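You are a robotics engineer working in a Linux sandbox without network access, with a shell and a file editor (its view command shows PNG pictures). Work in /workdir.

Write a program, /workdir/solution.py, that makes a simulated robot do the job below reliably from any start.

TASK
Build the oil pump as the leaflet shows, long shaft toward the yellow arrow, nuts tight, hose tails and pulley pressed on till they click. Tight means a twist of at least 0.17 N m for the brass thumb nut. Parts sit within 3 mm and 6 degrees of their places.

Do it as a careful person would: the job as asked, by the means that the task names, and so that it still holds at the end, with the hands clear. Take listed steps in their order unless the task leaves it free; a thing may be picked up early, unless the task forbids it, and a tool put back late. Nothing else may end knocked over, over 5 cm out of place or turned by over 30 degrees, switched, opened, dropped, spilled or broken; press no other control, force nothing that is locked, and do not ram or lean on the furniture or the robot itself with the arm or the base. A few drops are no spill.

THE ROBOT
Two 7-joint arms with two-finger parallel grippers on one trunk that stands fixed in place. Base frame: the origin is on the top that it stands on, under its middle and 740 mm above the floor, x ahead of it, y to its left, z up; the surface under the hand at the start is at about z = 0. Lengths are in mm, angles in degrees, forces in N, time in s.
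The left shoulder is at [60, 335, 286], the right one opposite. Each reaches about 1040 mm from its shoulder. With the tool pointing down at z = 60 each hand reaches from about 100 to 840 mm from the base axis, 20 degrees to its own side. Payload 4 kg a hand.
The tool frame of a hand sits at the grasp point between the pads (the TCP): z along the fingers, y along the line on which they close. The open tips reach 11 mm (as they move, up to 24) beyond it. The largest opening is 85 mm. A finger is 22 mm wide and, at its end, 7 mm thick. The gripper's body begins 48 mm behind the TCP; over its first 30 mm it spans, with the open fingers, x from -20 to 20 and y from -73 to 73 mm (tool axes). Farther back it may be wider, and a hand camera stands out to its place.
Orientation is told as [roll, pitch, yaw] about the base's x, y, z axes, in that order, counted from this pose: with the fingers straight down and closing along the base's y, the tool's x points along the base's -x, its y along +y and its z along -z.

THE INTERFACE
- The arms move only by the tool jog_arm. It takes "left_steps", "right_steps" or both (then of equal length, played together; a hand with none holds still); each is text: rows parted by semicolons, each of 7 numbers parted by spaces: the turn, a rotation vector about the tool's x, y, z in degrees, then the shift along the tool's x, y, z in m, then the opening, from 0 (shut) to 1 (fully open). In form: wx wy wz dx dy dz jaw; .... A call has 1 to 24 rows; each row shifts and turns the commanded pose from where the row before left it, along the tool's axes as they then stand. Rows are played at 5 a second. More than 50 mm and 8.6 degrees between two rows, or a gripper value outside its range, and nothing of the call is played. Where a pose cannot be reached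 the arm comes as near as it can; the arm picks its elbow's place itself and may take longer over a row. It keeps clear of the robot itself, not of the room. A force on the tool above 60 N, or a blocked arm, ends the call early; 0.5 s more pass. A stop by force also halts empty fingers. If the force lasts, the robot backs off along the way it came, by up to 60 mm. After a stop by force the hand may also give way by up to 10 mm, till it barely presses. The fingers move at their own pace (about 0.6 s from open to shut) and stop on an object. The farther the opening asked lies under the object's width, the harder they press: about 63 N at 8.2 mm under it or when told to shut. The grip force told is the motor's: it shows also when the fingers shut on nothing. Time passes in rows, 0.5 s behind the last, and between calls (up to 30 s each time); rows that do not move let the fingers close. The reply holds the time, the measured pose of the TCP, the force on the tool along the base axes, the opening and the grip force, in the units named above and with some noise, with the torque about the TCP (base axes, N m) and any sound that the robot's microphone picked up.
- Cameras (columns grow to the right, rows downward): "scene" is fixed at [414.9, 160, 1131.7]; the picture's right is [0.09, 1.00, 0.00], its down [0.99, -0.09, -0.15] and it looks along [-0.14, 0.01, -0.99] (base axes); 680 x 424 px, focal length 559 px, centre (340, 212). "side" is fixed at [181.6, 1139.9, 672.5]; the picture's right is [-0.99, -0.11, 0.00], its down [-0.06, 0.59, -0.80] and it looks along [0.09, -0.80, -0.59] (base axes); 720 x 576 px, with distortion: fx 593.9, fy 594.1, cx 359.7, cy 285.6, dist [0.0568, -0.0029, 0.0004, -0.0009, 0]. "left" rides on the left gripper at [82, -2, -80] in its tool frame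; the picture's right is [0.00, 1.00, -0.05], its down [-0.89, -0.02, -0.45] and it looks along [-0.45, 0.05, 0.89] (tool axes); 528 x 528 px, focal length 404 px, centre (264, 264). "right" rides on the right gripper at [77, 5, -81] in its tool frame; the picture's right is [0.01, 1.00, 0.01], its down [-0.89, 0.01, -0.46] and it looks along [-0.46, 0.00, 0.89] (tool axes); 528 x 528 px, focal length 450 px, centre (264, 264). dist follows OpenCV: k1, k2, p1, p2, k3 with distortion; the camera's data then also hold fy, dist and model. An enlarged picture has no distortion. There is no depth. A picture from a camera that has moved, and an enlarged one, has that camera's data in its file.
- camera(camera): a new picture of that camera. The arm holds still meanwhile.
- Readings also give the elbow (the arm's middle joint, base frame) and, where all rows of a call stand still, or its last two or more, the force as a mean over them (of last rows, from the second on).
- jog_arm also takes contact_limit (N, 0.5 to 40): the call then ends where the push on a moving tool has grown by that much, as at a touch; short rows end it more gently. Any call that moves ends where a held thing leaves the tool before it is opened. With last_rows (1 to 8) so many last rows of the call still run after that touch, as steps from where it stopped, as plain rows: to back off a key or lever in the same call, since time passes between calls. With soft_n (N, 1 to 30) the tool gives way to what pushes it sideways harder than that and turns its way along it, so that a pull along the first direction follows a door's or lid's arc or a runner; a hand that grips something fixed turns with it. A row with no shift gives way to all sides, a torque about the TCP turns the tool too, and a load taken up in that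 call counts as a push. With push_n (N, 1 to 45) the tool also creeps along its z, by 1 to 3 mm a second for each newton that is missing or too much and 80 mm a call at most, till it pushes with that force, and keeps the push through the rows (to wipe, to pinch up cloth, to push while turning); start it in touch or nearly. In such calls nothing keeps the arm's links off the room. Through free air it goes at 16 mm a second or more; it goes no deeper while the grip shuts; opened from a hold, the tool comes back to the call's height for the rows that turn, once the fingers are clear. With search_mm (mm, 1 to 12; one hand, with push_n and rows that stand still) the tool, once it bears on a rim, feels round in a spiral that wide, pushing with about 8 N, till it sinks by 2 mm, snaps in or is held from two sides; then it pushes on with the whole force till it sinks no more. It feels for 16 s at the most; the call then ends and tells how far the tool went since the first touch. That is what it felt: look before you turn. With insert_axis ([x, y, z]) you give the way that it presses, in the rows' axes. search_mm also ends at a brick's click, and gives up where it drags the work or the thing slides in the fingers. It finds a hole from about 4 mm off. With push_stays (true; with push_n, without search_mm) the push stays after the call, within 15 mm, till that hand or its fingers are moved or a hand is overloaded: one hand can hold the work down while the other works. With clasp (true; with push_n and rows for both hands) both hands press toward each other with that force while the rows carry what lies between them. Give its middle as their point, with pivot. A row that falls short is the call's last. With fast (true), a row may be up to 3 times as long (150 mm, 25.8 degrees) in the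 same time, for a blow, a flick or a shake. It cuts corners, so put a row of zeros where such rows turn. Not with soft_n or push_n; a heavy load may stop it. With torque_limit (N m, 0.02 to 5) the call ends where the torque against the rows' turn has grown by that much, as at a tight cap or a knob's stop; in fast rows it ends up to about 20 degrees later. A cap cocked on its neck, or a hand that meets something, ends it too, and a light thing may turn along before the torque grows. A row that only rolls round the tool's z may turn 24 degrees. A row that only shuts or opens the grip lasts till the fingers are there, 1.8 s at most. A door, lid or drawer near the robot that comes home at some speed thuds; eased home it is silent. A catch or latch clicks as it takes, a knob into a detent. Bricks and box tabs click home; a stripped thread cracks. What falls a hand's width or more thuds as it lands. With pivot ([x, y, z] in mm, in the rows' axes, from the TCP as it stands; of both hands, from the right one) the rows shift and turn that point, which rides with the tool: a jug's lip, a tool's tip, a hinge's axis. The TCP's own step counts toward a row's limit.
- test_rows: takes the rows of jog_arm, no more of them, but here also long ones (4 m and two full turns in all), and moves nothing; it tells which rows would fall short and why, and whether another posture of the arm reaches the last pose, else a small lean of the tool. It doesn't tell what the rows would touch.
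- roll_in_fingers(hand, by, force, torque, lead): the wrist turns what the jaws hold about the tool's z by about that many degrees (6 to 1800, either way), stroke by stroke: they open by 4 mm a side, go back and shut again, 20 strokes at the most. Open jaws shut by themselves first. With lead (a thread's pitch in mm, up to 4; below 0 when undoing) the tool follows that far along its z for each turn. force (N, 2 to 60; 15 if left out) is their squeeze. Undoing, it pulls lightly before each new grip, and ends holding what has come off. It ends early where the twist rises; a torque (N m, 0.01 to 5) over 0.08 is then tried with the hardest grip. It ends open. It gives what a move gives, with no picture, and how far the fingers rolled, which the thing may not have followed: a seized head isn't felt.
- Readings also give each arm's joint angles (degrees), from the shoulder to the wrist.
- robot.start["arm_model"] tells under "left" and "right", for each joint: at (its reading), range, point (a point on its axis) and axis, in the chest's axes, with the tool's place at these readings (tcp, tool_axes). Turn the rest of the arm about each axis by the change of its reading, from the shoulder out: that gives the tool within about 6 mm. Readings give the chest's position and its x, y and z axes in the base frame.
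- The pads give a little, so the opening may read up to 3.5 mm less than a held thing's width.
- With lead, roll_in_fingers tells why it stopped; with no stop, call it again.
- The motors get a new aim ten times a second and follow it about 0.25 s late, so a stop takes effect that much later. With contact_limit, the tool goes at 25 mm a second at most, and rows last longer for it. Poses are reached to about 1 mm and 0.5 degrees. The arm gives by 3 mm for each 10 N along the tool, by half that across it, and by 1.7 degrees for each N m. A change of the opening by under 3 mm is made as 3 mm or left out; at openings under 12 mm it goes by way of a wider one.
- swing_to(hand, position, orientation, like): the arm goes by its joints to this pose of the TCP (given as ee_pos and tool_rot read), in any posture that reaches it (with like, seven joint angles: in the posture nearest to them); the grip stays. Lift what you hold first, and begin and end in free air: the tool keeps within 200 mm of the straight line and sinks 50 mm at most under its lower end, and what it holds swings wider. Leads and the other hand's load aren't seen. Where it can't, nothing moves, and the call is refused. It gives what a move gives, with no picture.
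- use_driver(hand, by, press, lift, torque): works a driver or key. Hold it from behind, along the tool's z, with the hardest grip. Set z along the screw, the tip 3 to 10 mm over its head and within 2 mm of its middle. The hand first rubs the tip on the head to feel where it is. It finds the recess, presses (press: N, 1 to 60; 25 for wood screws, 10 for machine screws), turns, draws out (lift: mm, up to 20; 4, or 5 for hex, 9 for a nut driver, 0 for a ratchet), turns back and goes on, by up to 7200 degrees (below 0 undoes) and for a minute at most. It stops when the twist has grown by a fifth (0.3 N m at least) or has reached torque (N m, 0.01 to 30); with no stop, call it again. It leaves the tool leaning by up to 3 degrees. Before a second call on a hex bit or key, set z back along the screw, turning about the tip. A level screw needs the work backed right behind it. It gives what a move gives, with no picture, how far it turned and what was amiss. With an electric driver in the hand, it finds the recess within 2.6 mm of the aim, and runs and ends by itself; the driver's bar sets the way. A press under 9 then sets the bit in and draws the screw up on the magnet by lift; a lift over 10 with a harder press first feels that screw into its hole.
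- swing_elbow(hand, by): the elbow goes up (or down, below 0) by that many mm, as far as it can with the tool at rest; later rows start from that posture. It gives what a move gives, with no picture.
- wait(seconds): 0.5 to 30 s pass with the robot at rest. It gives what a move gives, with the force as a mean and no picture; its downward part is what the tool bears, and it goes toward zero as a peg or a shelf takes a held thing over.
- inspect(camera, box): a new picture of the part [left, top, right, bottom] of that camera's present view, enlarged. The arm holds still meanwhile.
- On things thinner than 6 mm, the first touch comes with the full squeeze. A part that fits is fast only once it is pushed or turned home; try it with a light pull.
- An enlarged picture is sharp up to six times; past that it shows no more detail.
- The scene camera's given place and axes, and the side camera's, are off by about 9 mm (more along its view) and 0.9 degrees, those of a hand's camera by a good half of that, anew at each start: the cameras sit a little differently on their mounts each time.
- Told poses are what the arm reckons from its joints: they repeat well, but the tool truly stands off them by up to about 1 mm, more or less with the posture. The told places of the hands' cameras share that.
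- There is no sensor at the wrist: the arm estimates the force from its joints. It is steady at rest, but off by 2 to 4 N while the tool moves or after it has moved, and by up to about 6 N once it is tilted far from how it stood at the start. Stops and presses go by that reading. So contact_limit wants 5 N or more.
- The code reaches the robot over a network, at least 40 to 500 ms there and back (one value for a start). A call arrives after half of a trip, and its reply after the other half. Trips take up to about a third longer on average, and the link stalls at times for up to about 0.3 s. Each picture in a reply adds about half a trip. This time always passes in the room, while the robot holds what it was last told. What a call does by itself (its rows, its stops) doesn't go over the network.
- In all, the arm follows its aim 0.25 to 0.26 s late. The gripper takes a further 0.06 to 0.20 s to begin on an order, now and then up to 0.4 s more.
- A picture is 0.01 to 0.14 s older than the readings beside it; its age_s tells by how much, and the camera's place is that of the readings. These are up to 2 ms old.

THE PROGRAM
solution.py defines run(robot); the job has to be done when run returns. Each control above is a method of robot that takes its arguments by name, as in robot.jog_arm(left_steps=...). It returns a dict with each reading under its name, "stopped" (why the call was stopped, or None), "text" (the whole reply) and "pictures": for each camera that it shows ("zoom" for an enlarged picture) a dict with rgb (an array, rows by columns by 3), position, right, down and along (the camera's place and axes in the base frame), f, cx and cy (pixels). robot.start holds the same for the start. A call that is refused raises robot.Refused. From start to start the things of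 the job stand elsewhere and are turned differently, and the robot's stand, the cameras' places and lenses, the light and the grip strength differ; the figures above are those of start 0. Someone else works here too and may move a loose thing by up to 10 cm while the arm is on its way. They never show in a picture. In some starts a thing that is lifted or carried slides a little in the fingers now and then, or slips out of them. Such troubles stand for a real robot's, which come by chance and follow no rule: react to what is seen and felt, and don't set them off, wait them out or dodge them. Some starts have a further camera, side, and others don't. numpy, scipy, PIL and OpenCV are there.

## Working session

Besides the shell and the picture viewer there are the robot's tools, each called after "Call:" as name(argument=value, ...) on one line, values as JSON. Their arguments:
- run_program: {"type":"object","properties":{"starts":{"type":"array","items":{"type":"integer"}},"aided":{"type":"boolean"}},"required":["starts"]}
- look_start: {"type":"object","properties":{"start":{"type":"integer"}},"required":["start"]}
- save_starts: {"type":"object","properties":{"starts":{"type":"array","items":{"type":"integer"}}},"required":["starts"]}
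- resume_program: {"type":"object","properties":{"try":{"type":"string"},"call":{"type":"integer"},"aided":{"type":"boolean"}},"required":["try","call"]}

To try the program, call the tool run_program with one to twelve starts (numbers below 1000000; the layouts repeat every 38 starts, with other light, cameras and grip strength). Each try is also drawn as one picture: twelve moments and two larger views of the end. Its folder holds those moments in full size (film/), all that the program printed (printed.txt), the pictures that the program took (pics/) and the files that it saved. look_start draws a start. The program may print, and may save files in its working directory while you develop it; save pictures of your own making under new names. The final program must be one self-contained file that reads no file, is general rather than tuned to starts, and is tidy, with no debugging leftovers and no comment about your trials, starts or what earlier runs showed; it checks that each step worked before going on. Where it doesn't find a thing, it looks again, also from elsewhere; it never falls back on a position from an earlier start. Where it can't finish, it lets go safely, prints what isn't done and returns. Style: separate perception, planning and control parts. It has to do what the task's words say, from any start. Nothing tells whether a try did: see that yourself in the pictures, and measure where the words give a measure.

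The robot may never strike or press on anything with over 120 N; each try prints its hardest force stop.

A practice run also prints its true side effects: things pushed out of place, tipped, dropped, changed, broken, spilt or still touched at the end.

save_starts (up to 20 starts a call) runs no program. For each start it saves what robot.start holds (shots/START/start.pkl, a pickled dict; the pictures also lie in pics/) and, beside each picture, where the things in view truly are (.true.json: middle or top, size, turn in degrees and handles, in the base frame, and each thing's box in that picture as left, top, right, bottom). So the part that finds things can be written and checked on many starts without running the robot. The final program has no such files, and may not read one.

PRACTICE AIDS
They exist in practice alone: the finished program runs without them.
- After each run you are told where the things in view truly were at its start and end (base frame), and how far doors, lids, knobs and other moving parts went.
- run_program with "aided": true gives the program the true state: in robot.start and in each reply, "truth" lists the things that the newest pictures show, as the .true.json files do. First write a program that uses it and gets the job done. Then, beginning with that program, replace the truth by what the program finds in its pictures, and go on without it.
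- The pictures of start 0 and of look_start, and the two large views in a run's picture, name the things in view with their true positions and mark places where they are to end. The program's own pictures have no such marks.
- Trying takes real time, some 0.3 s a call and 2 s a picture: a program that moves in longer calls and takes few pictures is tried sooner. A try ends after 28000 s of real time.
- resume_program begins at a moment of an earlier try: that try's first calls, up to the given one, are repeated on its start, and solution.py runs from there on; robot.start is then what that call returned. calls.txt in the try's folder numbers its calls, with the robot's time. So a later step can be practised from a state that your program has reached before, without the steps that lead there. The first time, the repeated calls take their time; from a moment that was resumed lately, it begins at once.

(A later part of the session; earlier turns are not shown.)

```bash
cd /workdir; cat src/25_fit.py src/28_measure.py src/30_detect.py
```

```text
def visible_edges(body, view, others=()):
    """The body's edge samples, in its own frame, that this view should show."""
    rows = body.shape.outline(body.local(view.eye))
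    points = body.world(rows[:, :3])
    across = np.linalg.norm(np.cross(rows[:, 3:] @ body.pose[:3, :3].T, unit(points - view.eye)), axis=1)
    seen = view.shows(view.project(points), 2) & (across > 0.3)
    sight = unit(body.middle - view.eye)
    for other in others:
        offset = other.middle - view.eye
        if seen.any() and np.linalg.norm(np.cross(offset, sight)) < other.reach + body.reach:
            seen[seen] = ~other.hides(points[seen], view.eye)
    return rows[seen]


def edge_pixels(body, view, rows):
    """Pixels and unit normals of edge samples."""
    pixels = view.project(body.world(rows[:, :3]))
    along = unit(view.project(body.world(rows[:, :3] + 0.2 * rows[:, 3:])) - pixels)
    return pixels, along[:, ::-1] * (1, -1)


def edges_across(view, pixels, normals, reach):
    """Offsets and strengths of the four clearest picture edges on each normal, within `reach` pixels."""
    step = 1.0 if reach < 16 else 2.0
    count = int(reach / step) + 2
    offsets = np.arange(-count, count + 1) * step
    lines = pixels[:, None] + offsets[:, None] * normals[:, None]
    sideways = 1.5 * step * normals[:, None, ::-1] * (1, -1)
    image = view.smooth(0.8 * step)
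    left, middle, right = (sample(image, lines + k * sideways) for k in (-1, 0, 1))
    profile = (left + middle + right) / 3
    slope = np.linalg.norm(profile[:, 2:] - profile[:, :-2], axis=-1) / 2
    before, here, after = slope[:, :-2], slope[:, 1:-1], slope[:, 2:]
    askew = np.linalg.norm(right - left, axis=-1)[:, 2:-2] / 3
    strength = np.where((here >= before) & (here > after), np.maximum(here - 1.2 * askew, 0), 0)
    place = offsets[2:-2] + step * 0.5 * (after - before) / np.maximum(2 * here - before - after, 1e-6)
    order = np.argsort(-strength, axis=1)[:, :4]
    strength = np.take_along_axis(strength, order, 1)
    return np.where(strength > 0, np.take_along_axis(place, order, 1), 1e3), strength


def clarity(strength):
    """How much an edge of this strength counts, from 0 to 1."""
    return strength ** 2 / (strength ** 2 + 3.5 ** 2)


def edge_support(body, view, others=(), tolerance=0.3):
    """The share of the body's expected edges that the picture has, and how many were expected."""
    rows = visible_edges(body, view, others)
    if len(rows) < 6:
        return 0.0, len(rows)
    slack = max(1.0, tolerance * view.pixels_per_mm(body.middle))
    offsets, strength = edges_across(view, *edge_pixels(body, view, rows), 2 * slack)
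    return float((clarity(strength) * np.exp(-0.5 * (offsets / slack) ** 4)).max(1).mean()), len(rows)


def fit_edges(arrange, spread, reaches, others=(), begin=None):
    """Finds the parameters at which model edges lie on picture edges.

    `arrange(parameters)` gives (body, view) pairs, `spread` is each parameter's expected
    size, and `reaches` are the search distances in mm of the successive rounds.
    """
    spread = np.asarray(spread, float)
    values = np.zeros(len(spread)) if begin is None else np.array(begin, float)
    for reach in reaches:
        matches = []
        for body, view in arrange(values):
            rows = visible_edges(body, view, others)
            if len(rows) < 6:
                matches.append(None)
                continue
            pixels, normals = edge_pixels(body, view, rows)
            density = view.pixels_per_mm(body.middle)
            span = max(2.0, reach * density)
            offsets, strength = edges_across(view, pixels, normals, span)
            merit = clarity(strength) * np.sqrt(strength / (strength[:, :1] + 1e-6))
            matches.append((rows[:, :3], pixels, normals / span, offsets / span, merit))
        found = [m for m in matches if m]
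        if not found:
            break

        def travel(trial):
            return np.concatenate([((view.project(body.world(m[0])) - m[1]) * m[2]).sum(1)
                                   for (body, view), m in zip(arrange(trial), matches) if m])

        jacobian = np.column_stack([travel(values + step) / 0.01 for step in np.diag(0.01 * spread)])
        offsets, merit = (np.vstack([m[k] for m in found]) for k in (3, 4))
        change = np.zeros(len(spread))
        for width in (0.7, 0.55, 0.45, 0.35, 0.3, 0.25):
            weights = merit / (1 + ((offsets - (jacobian @ change)[:, None]) / width) ** 2) ** 2
            pick = weights.argmax(1)[:, None]
            weight = np.take_along_axis(weights, pick, 1)[:, 0] / (2 * width) ** 2
            target = np.take_along_axis(offsets, pick, 1)[:, 0]
            change = np.linalg.solve(jacobian.T * weight @ jacobian + np.eye(len(spread)),
                                     jacobian.T @ (weight * target) - values / spread)
        values = values + change * spread
    return values


class EdgeField:
    """Edge strength by direction in a window of a view, for sliding outlines over it."""
    DIRECTIONS = 8

    def __init__(self, view, point, radius, density):
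        self.view = view
        native = view.pixels_per_mm(point)
        self.zoom = min(1.5, density / native)
        self.density = native * self.zoom
        half = int(radius * self.density) + 4
        self.origin = view.project(point) - half / self.zoom
        window = np.stack(np.meshgrid(*[np.arange(2 * half + 1)] * 2), -1) / self.zoom + self.origin
        image = sample(view.smooth(max(0.6, round(0.6 / self.zoom, 1))), window)
        gx, gy = (cv2.Sobel(image, cv2.CV_32F, *order, scale=1 / 8) for order in ((1, 0), (0, 1)))
        xx, yy, xy = (gx * gx).sum(-1), (gy * gy).sum(-1), (gx * gy).sum(-1)
        strength = np.sqrt(np.hypot(xx - yy, 2 * xy))
        crisp = clarity(1.3 * np.maximum(strength - 0.8 * cv2.GaussianBlur(strength, (0, 0), 2.0), 0))
        crisp *= view.shows(window)
        doubled = np.arctan2(2 * xy, xx - yy)
        layers = []
        for k in range(self.DIRECTIONS):
            aligned = crisp * np.maximum(np.cos(doubled - 2 * np.pi * k / self.DIRECTIONS), 0) ** 2
            layers.append(cv2.GaussianBlur(aligned.astype(np.float32), (0, 0), 0.6))
        self.layers = np.array(layers)

    def slide(self, body, distance, others=(), most=140):
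        """The body moved, at its height, to where its outline suits the picture best."""
        rows = visible_edges(body, self.view, others)
        if len(rows) < 10:
            return Body(body.kind, body.pose, body.scale, 0.0, body.shape)
        pixels, normals = edge_pixels(body, self.view, rows[::1 + len(rows) // most])
        cells = np.rint((pixels - self.origin) * self.zoom).astype(int)
        bins = np.rint(np.arctan2(normals[:, 1], normals[:, 0]) / np.pi * self.DIRECTIONS).astype(int)
        span, size = int(distance * self.density) + 1, self.layers.shape[1]
        total = np.zeros((2 * span + 1, 2 * span + 1), np.float32)
        for (u, v), k in zip(cells.tolist(), (bins % self.DIRECTIONS).tolist()):
            if span <= u < size - span and span <= v < size - span:
                total += self.layers[k, v - span:v + span + 1, u - span:u + span + 1]
        shift = (np.array(cv2.minMaxLoc(total)[3]) - span) / self.zoom
        anchor = body.world(rows[:, :3].mean(0))
        moved = self.view.at_height(self.view.project(anchor) + shift, anchor[2])
        return Body(body.kind, shifted(body.pose, moved - anchor), body.scale, total.max() / len(cells), body.shape)


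def refit(body, views, spread, reaches, others=(), about=None):
    """The body at the pose that suits the views; `spread` is its freedom in the frame `about`."""
    about = pose(body.middle) if about is None else about
    relative = inverse(about) @ body.pose

    def arrange(change):
        moved = body.at(about @ nudge(change) @ relative)
        return [(moved, view) for view in views]

    found = arrange(fit_edges(arrange, spread, reaches, others))[0][0]
    shares, counts = np.array([edge_support(found, view, others) for view in views]).T
    found.score = float(shares @ counts / max(counts.sum(), 12))
    return found


def best(bodies):
    return max(bodies, key=lambda body: body.score)


def locate_base(view, rough, scales):
    """The pump's base in one view, from a pose that may be off by 30 mm and 12 degrees."""
    edges = EdgeField(view, rough.middle, 170, 0.6)
    guess = best(edges.slide(Body("base", rough.pose @ pose(rotation=turn(Z * yaw)), scale, shape=rough.shape), 30)
                 for yaw in range(-12, 13, 2) for scale in scales)
    return refit(guess, [view], (3, 3, 10, 1, 1, 2), (3, 2, 1.2, 0.8))


def locate_pads(view, pads):
    """The pads where they seem to be if the camera sat as told."""
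    edges = EdgeField(view, pads.middle, 50, 2.5)
    sight = unit(pads.middle - view.eye)
    guesses = [edges.slide(pads.at(shifted(pads.pose, sight * depth)), 14) for depth in range(-20, 21, 4)]
    return refit(best(guesses), [view], (4, 4, 4, 0.5, 0.5, 0.5), (1.5, 1, 0.6, 0.3))


def calibrate(views, rough, pads_view, pads, height_doubt):
    """The base, and how the hand's camera really sits, from views round the base and one of the pads."""
    sightings = [locate_base(view, rough, (0.9, 0.925, 0.95, 0.975, 1.0, 1.03)) for view in views]
    sightings.append(locate_pads(pads_view, pads))
    spread = np.r_[30, 30, height_doubt, 10, 0.04, 5, 5, 5, 0.5, 0.5, 0.5, np.full(3 * len(views), 0.15)]

    def arrange(values):
        base = Body("base", rough.pose @ pose(values[:3], turn(Z * values[3])), rough.scale + values[4])
        correction = nudge(values[5:11])
        pairs = [(base, view.seen_from(shifted(view.told @ correction, wobble)))
                 for view, wobble in zip(views, values[11:].reshape(-1, 3))]
        return pairs + [(pads, pads_view.seen_from(pads_view.told @ correction))]

    def misses(values):
        pixels = [view.project(body.world(seen.shape.edges[::20, :3]))
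                  - raw.project(seen.world(seen.shape.edges[::20, :3]))
                  for (body, view), raw, seen in zip(arrange(values), views + [pads_view], sightings) if seen.score > 0.4]
        return np.concatenate([miss.ravel() for miss in pixels] + [values / spread])

    begin = least_squares(misses, 0 * spread, x_scale=spread, loss="soft_l1", max_nfev=60).x
    values = fit_edges(arrange, spread, (1, 0.7, 0.4, 0.3), begin=begin)
    base = arrange(values)[0][0]
    base.score = min(edge_support(*pair)[0] for pair in arrange(values))
    return base, nudge(values[5:11])


def resting(body, height):
    """The body raised or lowered until it touches a level support."""
    return body.at(shifted(body.pose, Z * (height - body.skin[:, 2].min())))


def overturned(body, axis):
    """The body turned by half a turn about one of its own axes, through its middle."""
    middle = pose(body.shape.middle * body.scale)
    return body.at(body.pose @ middle @ pose(rotation=turn(axis * 180)) @ inverse(middle))


def is_upright(body):
    return abs(body.axis[2]) > 0.999


def measure_loose(body, views, others, doubt=0.0):
    """A resting thing measured anew; it may be `doubt` mm from where it was thought to be."""
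    if doubt:
        edges = EdgeField(views[-1], body.middle, body.reach + doubt + 4, 60 / (body.reach + 15))
        body = edges.slide(body, doubt, others)
    if body.kind == "block":
        body = refit(body, views, (6, 6, 0.1, 0.02, 0.02, 4), (12, 8, 6), others)
    reaches = (4, 2.5, 1.5, 0.8, 0.4) if body.reach > 60 else (2, 1.2, 0.7, 0.4)
    if is_upright(body):
        return refit(body, views, (2, 2, 0.1, 0.02, 0.02, 4), reaches, others)
    about = pose(body.middle, turn_onto(Z, body.axis) @ turn(Z * heading(body.axis)))
    found = refit(body, views, (0.3, 2, 2, 4, 1, 5), reaches, others, about)
    slip = views[-1].at_height(views[-1].project(found.middle), body.middle[2]) - found.middle
    return found.at(shifted(found.pose, slip))


def recognise(body, view, others):
    """What a close view shows in the place of a body seen from afar: that, or what is easily taken for it."""
    floor = body.skin[:, 2].min()
    guesses = [body]
    if body.kind in GEARS and is_upright(body):
        guesses = [resting(Body(kind, body.pose, body.scale), floor) for kind in GEARS]
    elif body.kind == "cover":
        guesses.append(overturned(body, Z))
    elif body.kind == "nut" and is_upright(body):
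        guesses.append(overturned(body, X))
    elif body.kind == "hose tail":
        guesses.append(resting(body.at(body.pose @ pose(rotation=turn(Z * 30))), floor))
    found = max((measure_loose(guess, [view], others, doubt) for guess in guesses for doubt in (0, 9)),
                key=lambda seen: seen.score + 0.04 * (seen.kind == body.kind))
    if found.score < 0.6 and (not is_upright(body) or PARTS[body.kind].period >= 180):
        found = best([found] + [measure_loose(body.at(spun(body.pose, body.middle, angle)), [view], others, 14)
                                for angle in range(-20, 21, 4)])
    propped = refit(found, [view], (3, 3, 3, 6, 6, 6), (2, 1.5, 1, 0.7, 0.4), others)
    distance, angle = np.linalg.norm(propped.middle - found.middle), angle_between(propped.axis, found.axis)
    if propped.score > found.score + 0.08 and (distance > 3 or angle > 4):
        return propped
    found.score = max(found.score, propped.score)
    return found


def measure_held(body, view, others, tool, may_have_slid):
    """A part in the fingers measured anew: it can slide and turn between the pads."""
    pads = tool @ pose(17 * Z)

    def fitted(guess):
        return refit(guess, [view], (2, 1, 2, 0.5, 3, 3), (2.5, 1.5, 0.8, 0.4, 0.25), others, pads)

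    def merit(guess):
        return guess.score - 0.05 - 0.012 * np.linalg.norm(guess.middle - body.middle)

    if not may_have_slid:
        return fitted(body)
    sight = pose(body.middle, turn_onto(tool[:3, 2], body.middle - view.eye) @ tool[:3, :3])
    kept = refit(body, [view], (1, 1, 0.03, 0.5, 0.1, 0.5), (1.2, 0.7, 0.4, 0.25), others, sight)
    slid = fitted(body)
    for enough, steps in ((0.75, 3), (0.5, 12)):
        if max(kept.score, slid.score - 0.05) < enough:
            pitches = np.arange(-steps, steps + 1) * 240 / (body.reach + 10)
            moved = [body.at(pads @ nudge((x, 0, z, 0, pitch, 0)) @ inverse(pads) @ body.pose)
                     for x, z, pitch in itertools.product(range(-9, 10, 3), range(-4, 13, 2), pitches)]
            likeliest = sorted(moved, key=lambda guess: -edge_support(guess, view, others, 1.0)[0])[:5 + steps]
            slid = max(slid, *map(fitted, likeliest), key=merit)
    return slid if merit(slid) > kept.score or np.linalg.norm((kept.middle - body.middle) @ tool[:3, ::2]) > 1 else kept


def measure_seated(seat, view, others):
    """The part that is seen on its seat or on its way into it."""
    part = PARTS[seat.kind]
    spins = (0, 20, 40) if seat.kind == "hose tail" else (0,)
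    options = []
    for rise, spin in itertools.product(np.arange(0, min(part.mouth - part.home, 25), 3.0), spins):
        guess = seat.at(seat.pose @ pose(rise * Z, turn(Z * spin)))
        options.append(refit(guess, [view], (0.15, 0.15, 2, 0.5, 0.5, 4), (2, 1.2, 0.7, 0.4), others, guess.pose))
    found = best(options)
    return found if found.score > best(options[:len(spins)]).score + 0.05 else best(options[:len(spins)])


def is_bronze(view, points):
    """Whether the view shows metal rather than green paint at most of these points."""
    red, green, _ = sample(view.rgb, view.project(points)[None])[0].astype(float).T
    return np.mean(red > green) > 0.6


def measure_pump(pump, view, others):
    """The pump measured anew: at its known height from above, at its known distance from the side."""
    sight = unit(pump.world((0, 0, COVER_TOP)) - view.eye)
    about = pose(pump.pose[:3, 3], turn_onto(Z, Z if sight[2] < -0.6 else sight * (1, 1, 0)))
    return refit(pump, [view], (1, 1, 0.1, 0.01, 0.01, 0.03), (2, 1.5, 0.9, 0.5, 0.3), others, about)


def materials(view, bare):
    """Masks of the materials, told by their colours against the bench round them."""
    logs = np.log(cv2.GaussianBlur(view.rgb.astype(np.float32), (0, 0), 1.3) + 10)
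    weight = bare[::8, ::8].astype(np.float32)
    bench = cv2.GaussianBlur(logs[::8, ::8] * weight[..., None], (0, 0), 10) + 1e-3 * np.median(logs[bare], axis=0)
    bench /= cv2.GaussianBlur(weight, (0, 0), 10)[..., None] + 1e-3
    logs -= cv2.resize(bench, bare.shape[::-1])
    (red, blue), light = np.moveaxis(tint(logs), -1, 0), logs[..., 1]
    masks = {"wood": (red > 0.03) & (red - blue < 0.3) & (light < -0.25),
             "green": red < -0.25,
             "black": (blue - red > 0.08) & (red > -0.3) & (light < -0.35),
             "steel": (blue - red > 0.07) & (red > -0.27) & (light > -0.6),
             "bright": (blue - red > 0.07) & (red > -0.27) & (light > -0.33),
             "brass": (red - blue > 0.35) | (blue < -0.15) & (red > -0.25)}
    return {name: mask & view.usable & ~bare for name, mask in masks.items()}


def lying_poses(kind, tilt):
    """The rotations in which a thing is tried at this tilt."""
    period = PARTS[kind].period if kind in PARTS else 180
    step, upright = 3 if SHAPES[kind].reach > 60 else 6, tilt % 180 == 0
    yaws = np.arange(0, (period or step) if upright else 360, step)
    rolls = (0, period / 2) if period and not upright else (0,)
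    return [turn(Z * yaw) @ turn(Y * tilt) @ turn(Z * roll) for yaw in yaws for roll in rolls]


@dataclass(frozen=True)
class Family:
    """Things that look alike from afar."""
    kinds: tuple
    material: str
    size: float               # of the patch of material that gives one away
    least_share: float        # of the material in that patch
    lookalikes: tuple         # other things of that colour


FAMILIES = (
    Family(("block",), "wood", 170, 0.2, ("robot", "base")),
    Family(("cover",), "green", 110, 0.3, ("base",)),
    Family(("case",), "steel", 130, 0.18, ("robot", "base")),
    Family(("pulley",), "black", 44, 0.25, ("robot", "base", "block", "cover")),
    Family(GEARS, "steel", 36, 0.15, ("robot", "bolts", "case", "cover")),
    Family(("nut", "hose tail", "bush"), "brass", 26, 0.15, ("arrow",)),
    Family(("dowel",), "bright", 9, 0.15,
           ("robot", "bolts", "case", "cover", "pulley", "long gear", "short gear", "nut", "hose tail", "bush")),
)


class Finder:
    """Finds the loose things in one view, and brings the scene up to date."""

    def __init__(self, view, bare, scene):
        self.view, self.bare, self.scene = view, bare, scene
        self.masks = materials(view, bare)
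        self.density = view.pixels_per_mm(view.at_height(view.centre, scene.bench))

    def update(self):
        view, scene = self.view, self.scene
        scene.loose = [body for body in scene.loose if not self.gone(body)]
        trim = [Body(kind, scene.pump.pose, scene.pump.scale) for kind in ("arrow", "bolts")]
        for family in FAMILIES:
            kinds = [kind for kind in family.kinds if scene.lacks(kind)]
            if kinds:
                known = [body for body in trim + scene.built() + scene.bodies() if body.kind in family.lookalikes]
                known += [body for body in scene.built() if body.kind in family.kinds]
                mask = self.masks[family.material] & ~view.cover(known, 2.5)
                for pixel in self.candidates(mask, family):
                    self.explain(pixel, kinds, mask, family)

    def box(self, mask, size):
        """The mask's area in square mm within a square of this size round each pixel."""
        side = round(size * self.density) | 1
        return cv2.boxFilter(mask.astype(np.float32), -1, (side, side), borderType=cv2.BORDER_CONSTANT) * size ** 2

    def candidates(self, mask, family):
        """Pixels in the middle of patches of the mask that have the bench, or what is known, all round them."""
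        view, size = self.view, family.size
        ground = (self.bare | view.cover(self.scene.bodies(), 8)) & view.usable
        share = self.box(self.box(mask, size), size / 2) * 4 / size ** 4
        inner = self.box(view.usable, size + 24)
        surrounded = (self.box(ground, size + 70) - self.box(ground, size + 24)
                      > (0.35 if size > 50 else 0.55) * (self.box(view.usable, size + 70) - inner))
        side = round(size * self.density / 2) | 1
        highest = share == cv2.dilate(share, np.ones((side, side), np.uint8))
        share *= highest & surrounded & (inner > 0.55 * (size + 24) ** 2)
        for _ in range(14):
            _, top, _, pixel = cv2.minMaxLoc(share)
            if top < family.least_share:
                break
            cv2.circle(share, pixel, int(0.8 * max(size, 20) * self.density), 0, -1)
            yield np.array(pixel, float)

    def shown(self, body):
        return self.view.shows(self.view.project(body.world(body.shape.surface))).mean()

    def gone(self, body):
        return (self.shown(body) > 0.5 and self.bare[self.view.cover([body])].mean() > 0.4
                and edge_support(body, self.view, tolerance=2.0)[0] < 0.4)

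    def explain(self, pixel, kinds, mask, family):
        """Enters the thing that lies at a pixel, if any, in the scene."""
        view, scene = self.view, self.scene
        spot = view.at_height(pixel, scene.bench) if family.size > 50 else scene.ground_along(view, pixel)
        sight = np.linspace(view.at_height(pixel, scene.bench), view.at_height(pixel, spot[2] + 90), 25)
        known = [body for body in scene.loose if body.kind in family.kinds and body.distance(sight).min() < 3]
        others = [body for body in scene.bodies() if body not in known]
        reach = max(SHAPES[kind].reach for kind in kinds)
        near = np.linalg.norm(view.pixels() - pixel, axis=-1) < 1.2 * reach * view.pixels_per_mm(spot)
        mask = mask & near & ~view.cover([body for body in others if body.kind in family.kinds], 1)
        options, mirrors, shade = [], family.material in ("steel", "bright"), mask.astype(np.float32)

        def consider(guess, doubt, bonus):
            body = measure_loose(guess, [view], others, doubt)
            merit = self.merit(body, mask, mirrors, others)
            if merit:
                options.append((merit + bonus, body))

        for body in known:
            if body.kind in kinds:
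                consider(body, 6, 0.05 + body.lead)
        leeway = 12 + reach / (2 if reach > 100 else 6)
        edges = EdgeField(view if mirrors else view.marked(mask), spot, 1.4 * reach + leeway,
                          1.1 if reach < 60 else 40 / reach)
        for tilts, bonus in ((USUAL_TILTS, 0.05), (ODD_TILTS, 0.0)):
            if tilts is ODD_TILTS and (kinds == ["dowel"] and "dowel" not in scene.upset
                                       or any(merit > 1.45 for merit, _ in options)):
                break
            for kind, tilt in [(kind, tilt) for kind in kinds for tilt in tilts.get(kind, ())]:
                guesses = [edges.slide(self.laid(kind, rotation, pixel, spot), leeway, others)
                           for rotation in lying_poses(kind, tilt)]
                for guess in () if mirrors else guesses:
                    inside = guess.middle + (guess.skin - guess.middle) * (0.8 if reach > 60 else 1.0)
                    guess.score *= sample(shade, view.project(inside)[None]).mean() ** 2
                likeliest = best(guesses)
                consider(likeliest, 0, bonus)
                if 70 < tilt < 110:
                    consider(best(guess for guess in guesses if guess.axis @ likeliest.axis < -0.5), 0, bonus)
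        if options:
            merit, found = max(options, key=rating)
            rivals = [rival for rival, body in options if body.kind != found.kind]
            found.lead = min(0.2, merit - max(rivals, default=0))
            if self.shown(found) > (0.6 if family.size > 50 else 0.8):
                scene.loose = [body for body in scene.loose if body not in known] + [found]

    def laid(self, kind, rotation, pixel, spot):
        """A thing that rests at the spot's height and has its middle on the pixel's line of sight."""
        body = Body(kind, pose(spot, rotation), self.scene.pump.scale)
        in_block = kind == "dowel" and rotation[2, 2] > 0.99 and 12 < spot[2] - self.scene.bench < 24
        body = resting(body, spot[2] - BLOCK_SOCKET * body.scale * in_block)
        return body.at(shifted(body.pose, self.view.at_height(pixel, body.middle[2]) - body.middle))

    def merit(self, body, mask, mirrors, others):
        """How well a body explains the edges and a patch of its material; 0 if it is not to be believed."""
        view = self.view
        patch = view.cover([body]) & view.usable
        ring = view.cover([body], 22) & ~view.cover([body], 10) & view.usable
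        if self.shown(body) < 0.3 or not ring.any():
            return 0.0
        filled, explained = mask[patch].mean(), mask[patch].sum() / max(mask.sum(), 1)
        ground = (self.bare | view.cover(others, 8))[ring].mean()
        least = 0.42 if mirrors or body.kind == "cover" else np.clip(1.05 - filled * explained ** 0.5, 0.25, 0.6)
        if body.kind == "dowel" and body.pose[2, 3] > self.scene.bench + 3:
            least = 0.3
        if (body.score < least or filled < 0.1 or explained < 0.5
                or self.bare[patch].mean() > 0.35 or ground < (0.72 if body.kind == "dowel" else 0.5)
                or min(other.distance(body.middle[None])[0] for other in others) < 0.5):
            return 0.0
        return body.score + explained * (1.0 if mirrors else filled)
```

```bash
cd /workdir; cat src/50_plan.py
```

```text
class Scene:
    """What is known of the bench: the pump as built so far, the loose parts and the rest."""

    def __init__(self, pump, shoulders):
        self.pump = pump
        self.mast = mast()
        self.fixed = self.mast + [column(shoulder) for shoulder in shoulders]
        self.relief = Relief(pump.middle)
        self.loose = []
        self.upset = set()    # kinds of which one may have fallen over
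        self.doubts = []      # places where a part was expected and not got
        self.fitted = {}      # (kind, place): pose in the pump's nominal frame

    @property
    def bench(self):
        return self.pump.world((0, 0, -BASE_HEIGHT))[2]

    def anchor(self, frame):
        """Puts the pump at this pose, and what lies on the bench at the height that goes with it."""
        for body in self.loose:
            body.pose = shifted(body.pose, Z * (frame[2, 3] - self.pump.pose[2, 3]))
        self.pump = self.pump.at(frame)

    def bodies(self, but=None):
        return [body for body in [self.pump] + self.fixed + self.loose if body is not but]

    def seat(self, kind, place, height=None, yaw=0.0):
        """A part at its place in the pump, seated or with its underside at another nominal height."""
        height = PARTS[kind].home if height is None else height
        rotation = self.pump.pose[:3, :3] @ turn(Z * yaw)
        return Body(kind, pose(self.pump.world((*place, height)), rotation), self.pump.scale)

    def built(self):
        return [self.seat(kind, place, yaw=heading(frame[:, 0])) for (kind, place), frame in self.fitted.items()]

    def lacks(self, kind):
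        """How many things of a kind are still about on the bench."""
        return 1 if kind == "block" else sum((kind, place) not in self.fitted for place in PARTS[kind].places)

    def doubted(self, body):
        return sum(np.linalg.norm(body.middle - place) < 15 for place in self.doubts)

    def knows_all(self, kind):
        return sum(body.kind == kind and self.doubted(body) < 2 for body in self.loose) >= self.lacks(kind)

    def ground_along(self, view, pixel):
        """Where a small thing seen at this pixel rests: on the pump, another large thing or the bench."""
        carriers = [self.pump] + [body for body in self.loose if body.reach > 60]
        for height in (COVER_TOP + BASE_HEIGHT, CASE_TOP + BASE_HEIGHT, BASE_HEIGHT,
                       CASE_TOP, BLOCK_HEIGHT, COVER_TOP - CASE_TOP, PLATE_HEIGHT):
            z = self.bench + height * self.pump.scale
            probes = view.at_height(pixel, z + 10) - np.outer((11, 8.5), Z)
            if any(under < 0 < over for under, over in (body.distance(probes) for body in carriers)):
                return view.at_height(pixel, z)
        return view.at_height(pixel, self.bench)

    def yaw_of(self, body):
        return heading(body.pose[:, 0]) - heading(self.pump.pose[:, 0])

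    def build_in(self, kind, place, body):
        self.fitted[kind, place] = pose((*place, PARTS[kind].home), turn(Z * self.yaw_of(body)))
        shape = base_shape()
        for (name, _), frame in self.fitted.items():
            shape.include(SHAPES[name], frame)
        self.pump = Body("base", self.pump.pose, self.pump.scale, shape=shape)

    def clearance(self, tool, opening, but=None, enough=12.0):
        """The room round the hand at this pose, up to `enough`."""
        hand = gripper(tool, opening)
        points = hand.world(hand.shape.surface)
        spare = np.where(hand.shape.surface[:, 2] < -40, 0, enough + 2)
        room = min(enough, (points[:, 2] - self.bench + spare).min())
        for body in self.bodies(but):
            if room > 0 and hand.distance(body.middle[None])[0] < body.reach + room:
                room = min(room, hand.clearance(body))
        return room

    def room(self, points):
        """Each point's distance from the leaflet, the mast, the walls and the like."""
        foot, pole = (body.distance(points) for body in self.mast)
        return np.min([self.relief.room(points - Z * self.bench), foot + 25, pole], 0)

    def crowding(self, kinematics, joints, berth=15):
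        """By how many mm an arm in this posture lacks room."""
        centres, radii = kinematics.spheres(joints)
        lack = radii + berth - self.room(centres)
        return max(0.0, lack[UPPER_ARM:].max(), lack[COLUMN:UPPER_ARM].max() / 4)


def arm_gap(spheres, other_spheres):
    (centres, radii), (other_centres, other_radii) = spheres, other_spheres
    return (np.linalg.norm(centres[:, None] - other_centres, axis=-1) - radii[:, None] - other_radii).min()


@dataclass
class Route:
    goal: np.ndarray
    height: float
    tuck: float
    spheres: tuple            # what the arm sweeps on the way
    cost: float


def plan_route(scene, arm, goal, lowest):
    """The lowest route to a goal that passes over the parts and keeps clear of what is tall."""
    load = arm.load.body.skin[::5] if arm.load else np.zeros((1, 3))
    carried = np.vstack([gripper(pose(), arm.jaw).skin, load])
    path = transit(arm.kinematics, arm.joints, arm.pose, goal, lowest)
    hang = max(-(carried @ tool[2, :3]).min() for tool in path)
    lowest = max(lowest, max(body.skin[:, 2].max() for body in [scene.pump] + scene.loose) + 15 + hang)
    chosen = None
    for rise, tuck in itertools.product(range(0, 301, 75), (0.0, 0.5, 0.9)):
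        cost = rise / 15 + 8 * tuck
        if chosen is None or cost < chosen.cost and (rise == 0 or lowest + rise < 480):
            path = transit(arm.kinematics, arm.joints, arm.pose, goal, lowest + rise, tuck)
            postures = [arm.kinematics.posture(tool) for tool in path]
            for tool, joints in zip(path, postures):
                lacks = (scene.crowding(arm.kinematics, joints), 170 - arm.kinematics.trespass(tool),
                         25 - scene.room(apply(tool, load)).min(), 8 * arm.kinematics.overreach(joints))
                cost += (np.maximum(lacks, 0) ** 2).sum() / 60
            if chosen is None or cost < chosen.cost:
                chosen = Route(goal, lowest + rise, tuck, swept_spheres(arm.kinematics, postures), cost)
    return chosen


def swept_spheres(kinematics, postures):
    spheres = [kinematics.spheres(joints) for joints in postures]
    return (np.vstack([centres[COLUMN:] for centres, _ in spheres]),
            np.concatenate([radii[COLUMN:] for _, radii in spheres]))


def plan_parking(scene, arm, busy):
    """A route for an idle arm to a place that is clear of the room, of the pump and of the spheres `busy`."""
    kinematics, options = arm.kinematics, []
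    azimuths = np.arange(-60, 136, 15) * np.sign(kinematics.shoulder[1])
    for azimuth, radius, spin in itertools.product(azimuths, (230, 300, 380), (-80, 0, 80)):
        place = kinematics.shoulder * (1, 1, 0) + level(azimuth) * radius + Z * 370
        tool = pose(place, turn(Z * (azimuth + 180 + spin)) @ TOOL_DOWN)
        joints = kinematics.posture(tool)
        room = arm_gap(swept_spheres(kinematics, [joints]), busy)
        away = np.linalg.norm((place - scene.pump.middle)[:2])
        options.append((scene.crowding(kinematics, joints, 35) ** 2 + 6 * max(0.0, 60 - room) - 0.15 * min(room, 250)
                        - 0.05 * min(away, 400) - 0.03 * min(kinematics.trespass(tool), 800)
                        + abs(joints - arm.joints).max() / 15, tool))
    return plan_route(scene, arm, min(options, key=rating)[1], scene.bench + 225)


def plan_vantage(scene, arm, target, distance, points, weights):
    """(merit, tool pose) of the arm's best place for seeing weighted points round a target."""
    leans = [turn(level(angle) * tilt) for tilt in (20, 38) for angle in range(0, 360, 45)]
    chosen = (-np.inf, None)
    for lean, yaw in itertools.product([np.eye(3)] + leans, range(0, 360, 30)):
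        rotation = lean @ turn(Z * yaw) @ TOOL_DOWN
        lens = arm.lens.seen_from(pose(target - distance * rotation[:, 2], rotation @ turn(X * -6)))
        tool = lens.pose @ inverse(arm.mount)
        joints = arm.kinematics.posture(tool)
        if arm.kinematics.margin(joints) < 3 or tool[2, 3] < scene.bench + 150:
            continue
        steep = unit(lens.eye - points)[:, 2] ** 2
        merit = (100 * (weights * steep) @ lens.shows(lens.project(points), 35) / weights.sum()
                 - arm.reluctance(tool) - angle_between(tool[:3, 2], -Z) / 20 - trespass_cost(arm.kinematics, tool))
        if merit > chosen[0]:
            crowding = scene.crowding(arm.kinematics, joints)
            merit -= 3 * crowding if crowding < 15 else np.inf
        if merit > chosen[0] and scene.clearance(tool, WIDEST, enough=40.0) > 39:
            chosen = (merit, tool)
    return chosen


def calibration_poses(scene, kinematics, apart):
    """Tool poses that show the pump's base from three sides, so many degrees apart."""
    centre = scene.pump.pose[:3, 3]
    azimuth, poses = heading(centre - kinematics.shoulder), []
    for spin, distance in ((-apart, 140), (0, 190), (apart, 140)):
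        rotations = [turn(level(azimuth + 90) * lean) @ turn(Z * (azimuth + 180 + spin)) @ TOOL_DOWN
                     for lean in range(-40, 41, 5)]
        poses.append(min((pose(centre - distance * rotation[:, 2], rotation) for rotation in rotations),
                         key=lambda tool: reach_cost(kinematics, tool)
                         + scene.crowding(kinematics, kinematics.posture(tool))))
    return poses


def plan_touch(scene, arm, points, opening, loose=None):
    """(cost, tool pose) of the arm's best way to lay its fingertips on one of these points: the pump's or a loose part's."""
    tip, options = fingertip(opening), []
    for point, spin, lean in itertools.product(points, range(0, 360, 30), range(-40, 41, 10)):
        rotation = turn(Z * (heading(point - arm.kinematics.shoulder) + spin)) @ TOOL_DOWN @ turn(Y * lean)
        corner = (-np.sign(rotation[2, 0].round(3)) * (PAD_HALF - PAD_CORNER), 0, tip - PAD_CORNER)
        tool = pose(point + PAD_CORNER * Z - rotation @ corner, rotation)
        options.append((reach_cost(arm.kinematics, tool) + arm.reluctance(tool) + abs(lean) / 2, tool))
    chosen = (np.inf, None)
    for cost, tool in sorted(options, key=rating):
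        if cost + room_cost(9) >= chosen[0]:
            break
        room = scene.clearance(tool, opening, loose, 9) if loose else scene.clearance(shifted(tool, 8 * Z), opening) - 3
        chosen = min(chosen, (cost + room_cost(room) + crowding_cost(scene, arm, tool), tool), key=rating)
    return chosen


def plan_drag(scene, body):
    """A point on top of a hemmed-in part, and the level step that takes the part farthest into the open."""
    def merit(step):
        room = sum(min(30.0, *(other.distance(body.skin + share * step + 3 * Z).min() for other in scene.bodies(body)))
                   for share in (0.3, 1.0))
        return room - 0.1 * np.linalg.norm(body.middle + step - scene.pump.middle)

    above = body.middle + np.outer(np.arange(0, body.reach + 1, 0.5), Z)
    return above[np.argmax(body.distance(above) > 0)], max(18 * level(np.arange(0, 360, 15)), key=merit)


def plan_stroke(scene, arm, tool):
    """How far back and how far forward the hand is free to roll about its own axis from this pose."""
    kinematics, ends = arm.kinematics, []
    crowded = max(10.0, scene.crowding(kinematics, arm.joints) + 5)
    for way in (-10, 10):
        joints, angle = arm.joints, 0
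        while abs(angle) < 300:
            rolled = tool @ pose(rotation=turn(Z * (angle + way)))
            joints, hand = kinematics.follow(joints, [rolled])[0], gripper(rolled, 33)
            if (kinematics.margin(joints) < min(-5.0, kinematics.margin(arm.joints) - 2) or abs(joints[2]) > 40
                    or scene.crowding(kinematics, joints) > crowded or min(map(hand.clearance, scene.fixed)) < 12):
                break
            angle += way
        ends.append(angle)
    return ends


def pad_reach(direction, tip):
    """How far a pad reaches from the TCP along a direction in the tool's frame."""
    return (PAD_HALF - PAD_CORNER) * abs(direction[0]) + (tip - PAD_CORNER) * direction[2] + PAD_CORNER


def pinch_pose(body, pinch, rotation, support, zone):
    """The tool pose with this rotation that gets most of the pads on the pinch, and how many mm that is.

    `zone` is the range of the pinch's distance from the pads' middle line, and its greatest depth from their tips.
    """
    tip, point = fingertip(pinch.width * body.scale), body.world(pinch.point)
    x, depth = np.meshgrid(np.arange(zone[0], zone[1] + 0.1, 0.5), np.arange(2, zone[2], 0.25))
    spots = np.stack([x, 0 * x, tip - depth], -1)
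    purchase = np.minimum(PAD_HALF - abs(x), depth) + 0.02 * (depth - abs(x))
    limits = [(-Z, point[2] - support - 1.2 - (pinch.width / 2 + 10) * abs(rotation[2, 1]))]
    beneath = 90 - angle_between(body.axis, rotation[:, 2])
    if beneath < 5 or pinch.shoulder:
        overhang = pinch.shoulder * np.tan(np.radians(np.clip(beneath, 0, 80)))
        limits.append((-body.axis, (pinch.point[2] - pinch.floor - overhang) * body.scale))
    for direction, room in limits:
        direction = direction @ rotation
        purchase[pad_reach(direction, tip) - spots @ direction > room] = 0
    spot = np.unravel_index(purchase.argmax(), purchase.shape)
    return pose(point - rotation @ spots[spot], rotation), purchase[spot]


def pinch_poses(body, zone, dearest):
    """(tool pose, width, cost) of the ways to take a loose part, up to a surcharge."""
    support = body.skin[:, 2].min()
    for pinch in PARTS[body.kind].pinches:
        cants = (0, -5, 5, -10, 10)
        if pinch.across:
            closings = [side * body.pose[:3, :3] @ pinch.across for side in (1, -1)]
        elif abs(body.axis[2]) > 0.98:
            closings, cants = unit(np.cross(body.axis, level(np.arange(0, 360, 15)))), (0,)
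        else:
            closings = [side * unit(np.cross(body.axis, Z)) for side in (1, -1)]
        for closing, cant in itertools.product([closing for closing in closings if abs(closing[2]) < 0.6], cants):
            across = unit(np.cross(closing, -Z))
            upright = np.column_stack([across, closing, np.cross(across, closing)])
            lean = np.degrees(np.arctan2(-body.axis @ across, -body.axis @ upright[:, 2]))
            canted = turn(across if pinch.across else body.axis, cant) @ upright
            cost = pinch.surcharge + abs(cant) * (8 if pinch.across else 3)
            for tilt in np.arange(-60, 61, 15) + wrap(lean, 15):
                if abs(tilt) < pinch.most_tilt + 1 and cost <= dearest:
                    tool, purchase = pinch_pose(body, pinch, canted @ turn(Y * tilt), support, zone)
                    if purchase > 2.4:
                        yield tool, pinch.width * body.scale, cost + 3 * max(0.0, 6 - purchase)


def reach_cost(kinematics, tool):
    """How awkward a tool pose, and the way down to it, is for an arm."""
    margin = min(kinematics.margin(kinematics.posture(shifted(tool, offset)))
                 for offset in (0 * Z, HOVER * Z, -HOVER * tool[:3, 2]))
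    if margin < 0:
        return np.inf
    tilt = angle_between(tool[:3, 2], -Z)
    return (0.5 * max(0.0, 25 - margin) + tilt / 3 + tilt ** 2 / 150 + 6 * max(0.0, tilt - 61)
            + trespass_cost(kinematics, tool))


def trespass_cost(kinematics, tool):
    distance = kinematics.trespass(tool)
    return np.inf if distance < 150 else max(0.0, 300 - distance) / 10


def room_cost(room):
    return np.inf if room < 0.5 else 40 / room


def crowding_cost(scene, arm, tool):
    crowding = scene.crowding(arm.kinematics, arm.kinematics.posture(tool))
    return crowding / 3 + crowding ** 2 / 15


def hovering(tool):
    return tool @ pose(-HOVER * Z)


@dataclass
class Grasp:
    cost: float
    arm: object = None
    body: Body = None
    tool: np.ndarray = None   # the tool's pose when it grips
    width: float = 0.0
    opening: float = WIDEST
    direct: bool = False      # whether it leads to the part's seat


def carried_over(tool, planned, seen):
    """A tool pose on a part, moved to where the part is now seen; only a flange's turn about its axis counts."""
    rotation = seen.pose[:3, :3] @ planned.pose[:3, :3].T
    if PARTS[seen.kind].period < 180:
        rotation = turn_onto(planned.axis, seen.axis)
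    return pose(seen.pose[:3, 3], rotation) @ shifted(tool, -planned.pose[:3, 3])


class GraspPlanner:
    """Chooses how to take one loose part, and where to put it: on its seat, or first elsewhere on the bench.

    A choice of goals is a function of the part and the tool's pose on it.  It gives pairs of
    the part at a goal and a function that tells the cost of what then remains to be done.
    """

    def __init__(self, scene, arms, moving, place):
        self.scene, self.arms, self.moving, self.place = scene, arms, moving, place
        self.part = PARTS[moving.kind]
        self.most_skew = 4 if self.part.fit == "thread" else 80      # of the fingers against the part's axis
        self._release_costs, self._onward_costs = {}, {}

    def seat_goals(self, body, tool):
        if angle_between(tool[:3, 2], -body.axis) > self.most_skew:
            return []
        if self.part.period >= 180:
            yaws = np.arange(0, 360, self.part.period)
        else:
            yaws = np.arange(0, 360, 15) - heading(body.pose[:3, :3].T @ tool[:3, 1])
        return [(self.scene.seat(body.kind, self.place, self.part.release, yaw), float) for yaw in yaws]

    def bench_goals(self, body, tool):
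        known = np.array(USUAL_TILTS[body.kind] + ODD_TILTS.get(body.kind, ()))
        now = known[abs(known - angle_between(self.moving.axis, Z)).argmin()]
        tilts = {*USUAL_TILTS[body.kind], now} | ({90} & set(known) if now == 180 else set())
        roll = 90 - heading(body.pose[:3, :3].T @ tool[:3, int(abs(body.axis @ tool[:3, 1]) < 0.7)])
        goals = []
        for spot, tilt, yaw, side in itertools.product(self.spots, tilts, range(0, 360, 30), (0, 180)):
            goal = body.at(pose(spot, turn(Z * yaw) @ turn(Y * tilt) @ turn(Z * (roll + side))))
            goal = resting(goal.at(shifted(goal.pose, spot - goal.middle)), self.scene.bench)
            key = (*spot, tilt, yaw if tilt % 180 else (yaw + roll + side) // 45 if self.part.period >= 180 else 0)
            goals.append((goal, functools.partial(self.onward_cost, goal, key)))
        return goals

    def upright_goals(self, body, tool):
        if angle_between(tool[:3, 2], -body.axis) > 70:
            return []
        return [(resting(body.at(pose(body.middle, turn(Z * yaw))), self.scene.bench), float) for yaw in range(0, 360, 30)]

    def spots(self):
        """Free places on the bench: one handy for each arm, and two for both."""
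        scene, relief, spots = self.scene, self.scene.relief, []
        room = ndimage.distance_transform_edt(relief.bare)[relief.bare] * relief.CELL
        points = relief.grid.points(scene.bench)[relief.bare]
        for body in scene.bodies(self.moving):
            room = np.minimum(room, body.distance(points + 4 * Z))
        room -= self.moving.reach
        cost = np.where(room > 15, 2500 / np.clip(room, 15, 110), np.inf)
        for end in (self.moving.middle, scene.pump.middle):
            cost += np.linalg.norm(points - end, axis=1) / 60
        for arms in [[arm] for arm in self.arms] + [self.arms] * 2:
            stretch = [abs(np.linalg.norm((points - arm.kinematics.shoulder)[:, :2], axis=1) - 480) for arm in arms]
            choice = (cost + (np.max(stretch, axis=0) / 35) ** 2).argmin()
            if np.isfinite(cost[choice]):
                spots.append(points[choice])
                cost[np.linalg.norm(points - points[choice], axis=1) < 70] = np.inf
        return spots

    def onward_cost(self, goal, key):
        """The cost of seating the part from a place on the bench, after standing it up there if need be.

        Where that cannot be done it is high, and more so for more tilt.
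        """
        if key not in self._onward_costs:
            cost, tilt = self.grasp(goal, self.seat_goals).cost, angle_between(goal.axis, Z)
            if np.isinf(cost) and tilt > 10 and USUAL_TILTS[goal.kind] == (0,):
                cost = 120 + self.grasp(goal, self.upright_goals).cost
            self._onward_costs[key] = min(cost, 300 + 3 * tilt)
        return self._onward_costs[key]

    def release_cost(self, arm, tool, width):
        key = (arm.hand, *np.rint(tool[:3, 3] / 2), *np.rint(tool[:3, :3].ravel() * 20))
        if key not in self._release_costs:
            spin = arm.kinematics.posture(tool)[6] * arm.kinematics.signs[6]
            cost = reach_cost(arm.kinematics, tool) + arm.distrust(tool)
            cost += abs(spin + 60) / 12 if self.part.fit == "thread" else abs(spin) / 40
            if np.isfinite(cost):
                cost += room_cost(self.scene.clearance(shifted(tool, 4 * Z), width + 8, self.moving, 4.0))
                cost += crowding_cost(self.scene, arm, tool)
            self._release_costs[key] = cost
        return self._release_costs[key]

    def destination(self, arm, body, tool, width, goals):
        """(cost, goal) of the best goal for a part held in this way."""
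        hold, chosen = inverse(body.pose) @ tool, (np.inf, None)
        for goal, onward in goals(body, tool):
            cost = self.release_cost(arm, goal.pose @ hold, width)
            if cost < chosen[0]:
                chosen = min(chosen, (cost + onward(), goal), key=rating)
        return chosen

    def approach(self, tool, width):
        """(cost, opening) of the best way for the fingers to get round the part."""
        options = []
        for slack, dearer in ((7, 0), (4, 3), (2, 12)):
            opening = min(WIDEST, width + 2 * slack)
            swept = tool @ pose(Z * (fingertip(width) - fingertip(opening)))
            options.append((room_cost(self.scene.clearance(swept, opening, self.moving)) + dearer, opening))
            if options[0][0] < room_cost(6):
                break
        return min(options)

    def grasp(self, body, goals):
        """The best grasp that takes the part to one of the goals; its cost is infinite if there is none."""
        ways = [body]
        if self.part.reversible:
            ways = [way for way in (body, overturned(body, X)) if way.axis[2] > -0.3]
        chosen, at_present = Grasp(np.inf), body is self.moving
        least = room_cost(4) if goals == self.seat_goals else 85 if body.kind == "hose tail" else 20
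        for zone, dearer in (((-9, 9, 12), 0), ((-9, -6, 12), 12), ((6, 9, 12), 12), ((-9, 9, 3), 25)):
            if dearer and (chosen.cost < least + 50 or not at_present):
                break
            options = [Grasp(cost + dearer + reach_cost(arm.kinematics, tool) + arm.reluctance(tool), arm, way, tool, width)
                       for way in ways for tool, width, cost in pinch_poses(way, zone, 100 * at_present)
                       for arm in self.arms]
            for grasp in sorted(options, key=lambda option: option.cost):
                if grasp.cost + room_cost(12) + least >= chosen.cost:
                    break
                if goals == self.seat_goals and angle_between(grasp.tool[:3, 2], -grasp.body.axis) > self.most_skew:
                    continue
                extra, grasp.opening = self.approach(grasp.tool, grasp.width)
                grasp.cost += extra + max(crowding_cost(self.scene, grasp.arm, tool)
                                          for tool in (grasp.tool, hovering(grasp.tool)))
                if grasp.cost + least < chosen.cost:
                    grasp.cost += self.destination(grasp.arm, grasp.body, grasp.tool, grasp.width, goals)[0]
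                    chosen = min(chosen, grasp, key=lambda option: option.cost)
        chosen.direct = goals == self.seat_goals
        return chosen
```

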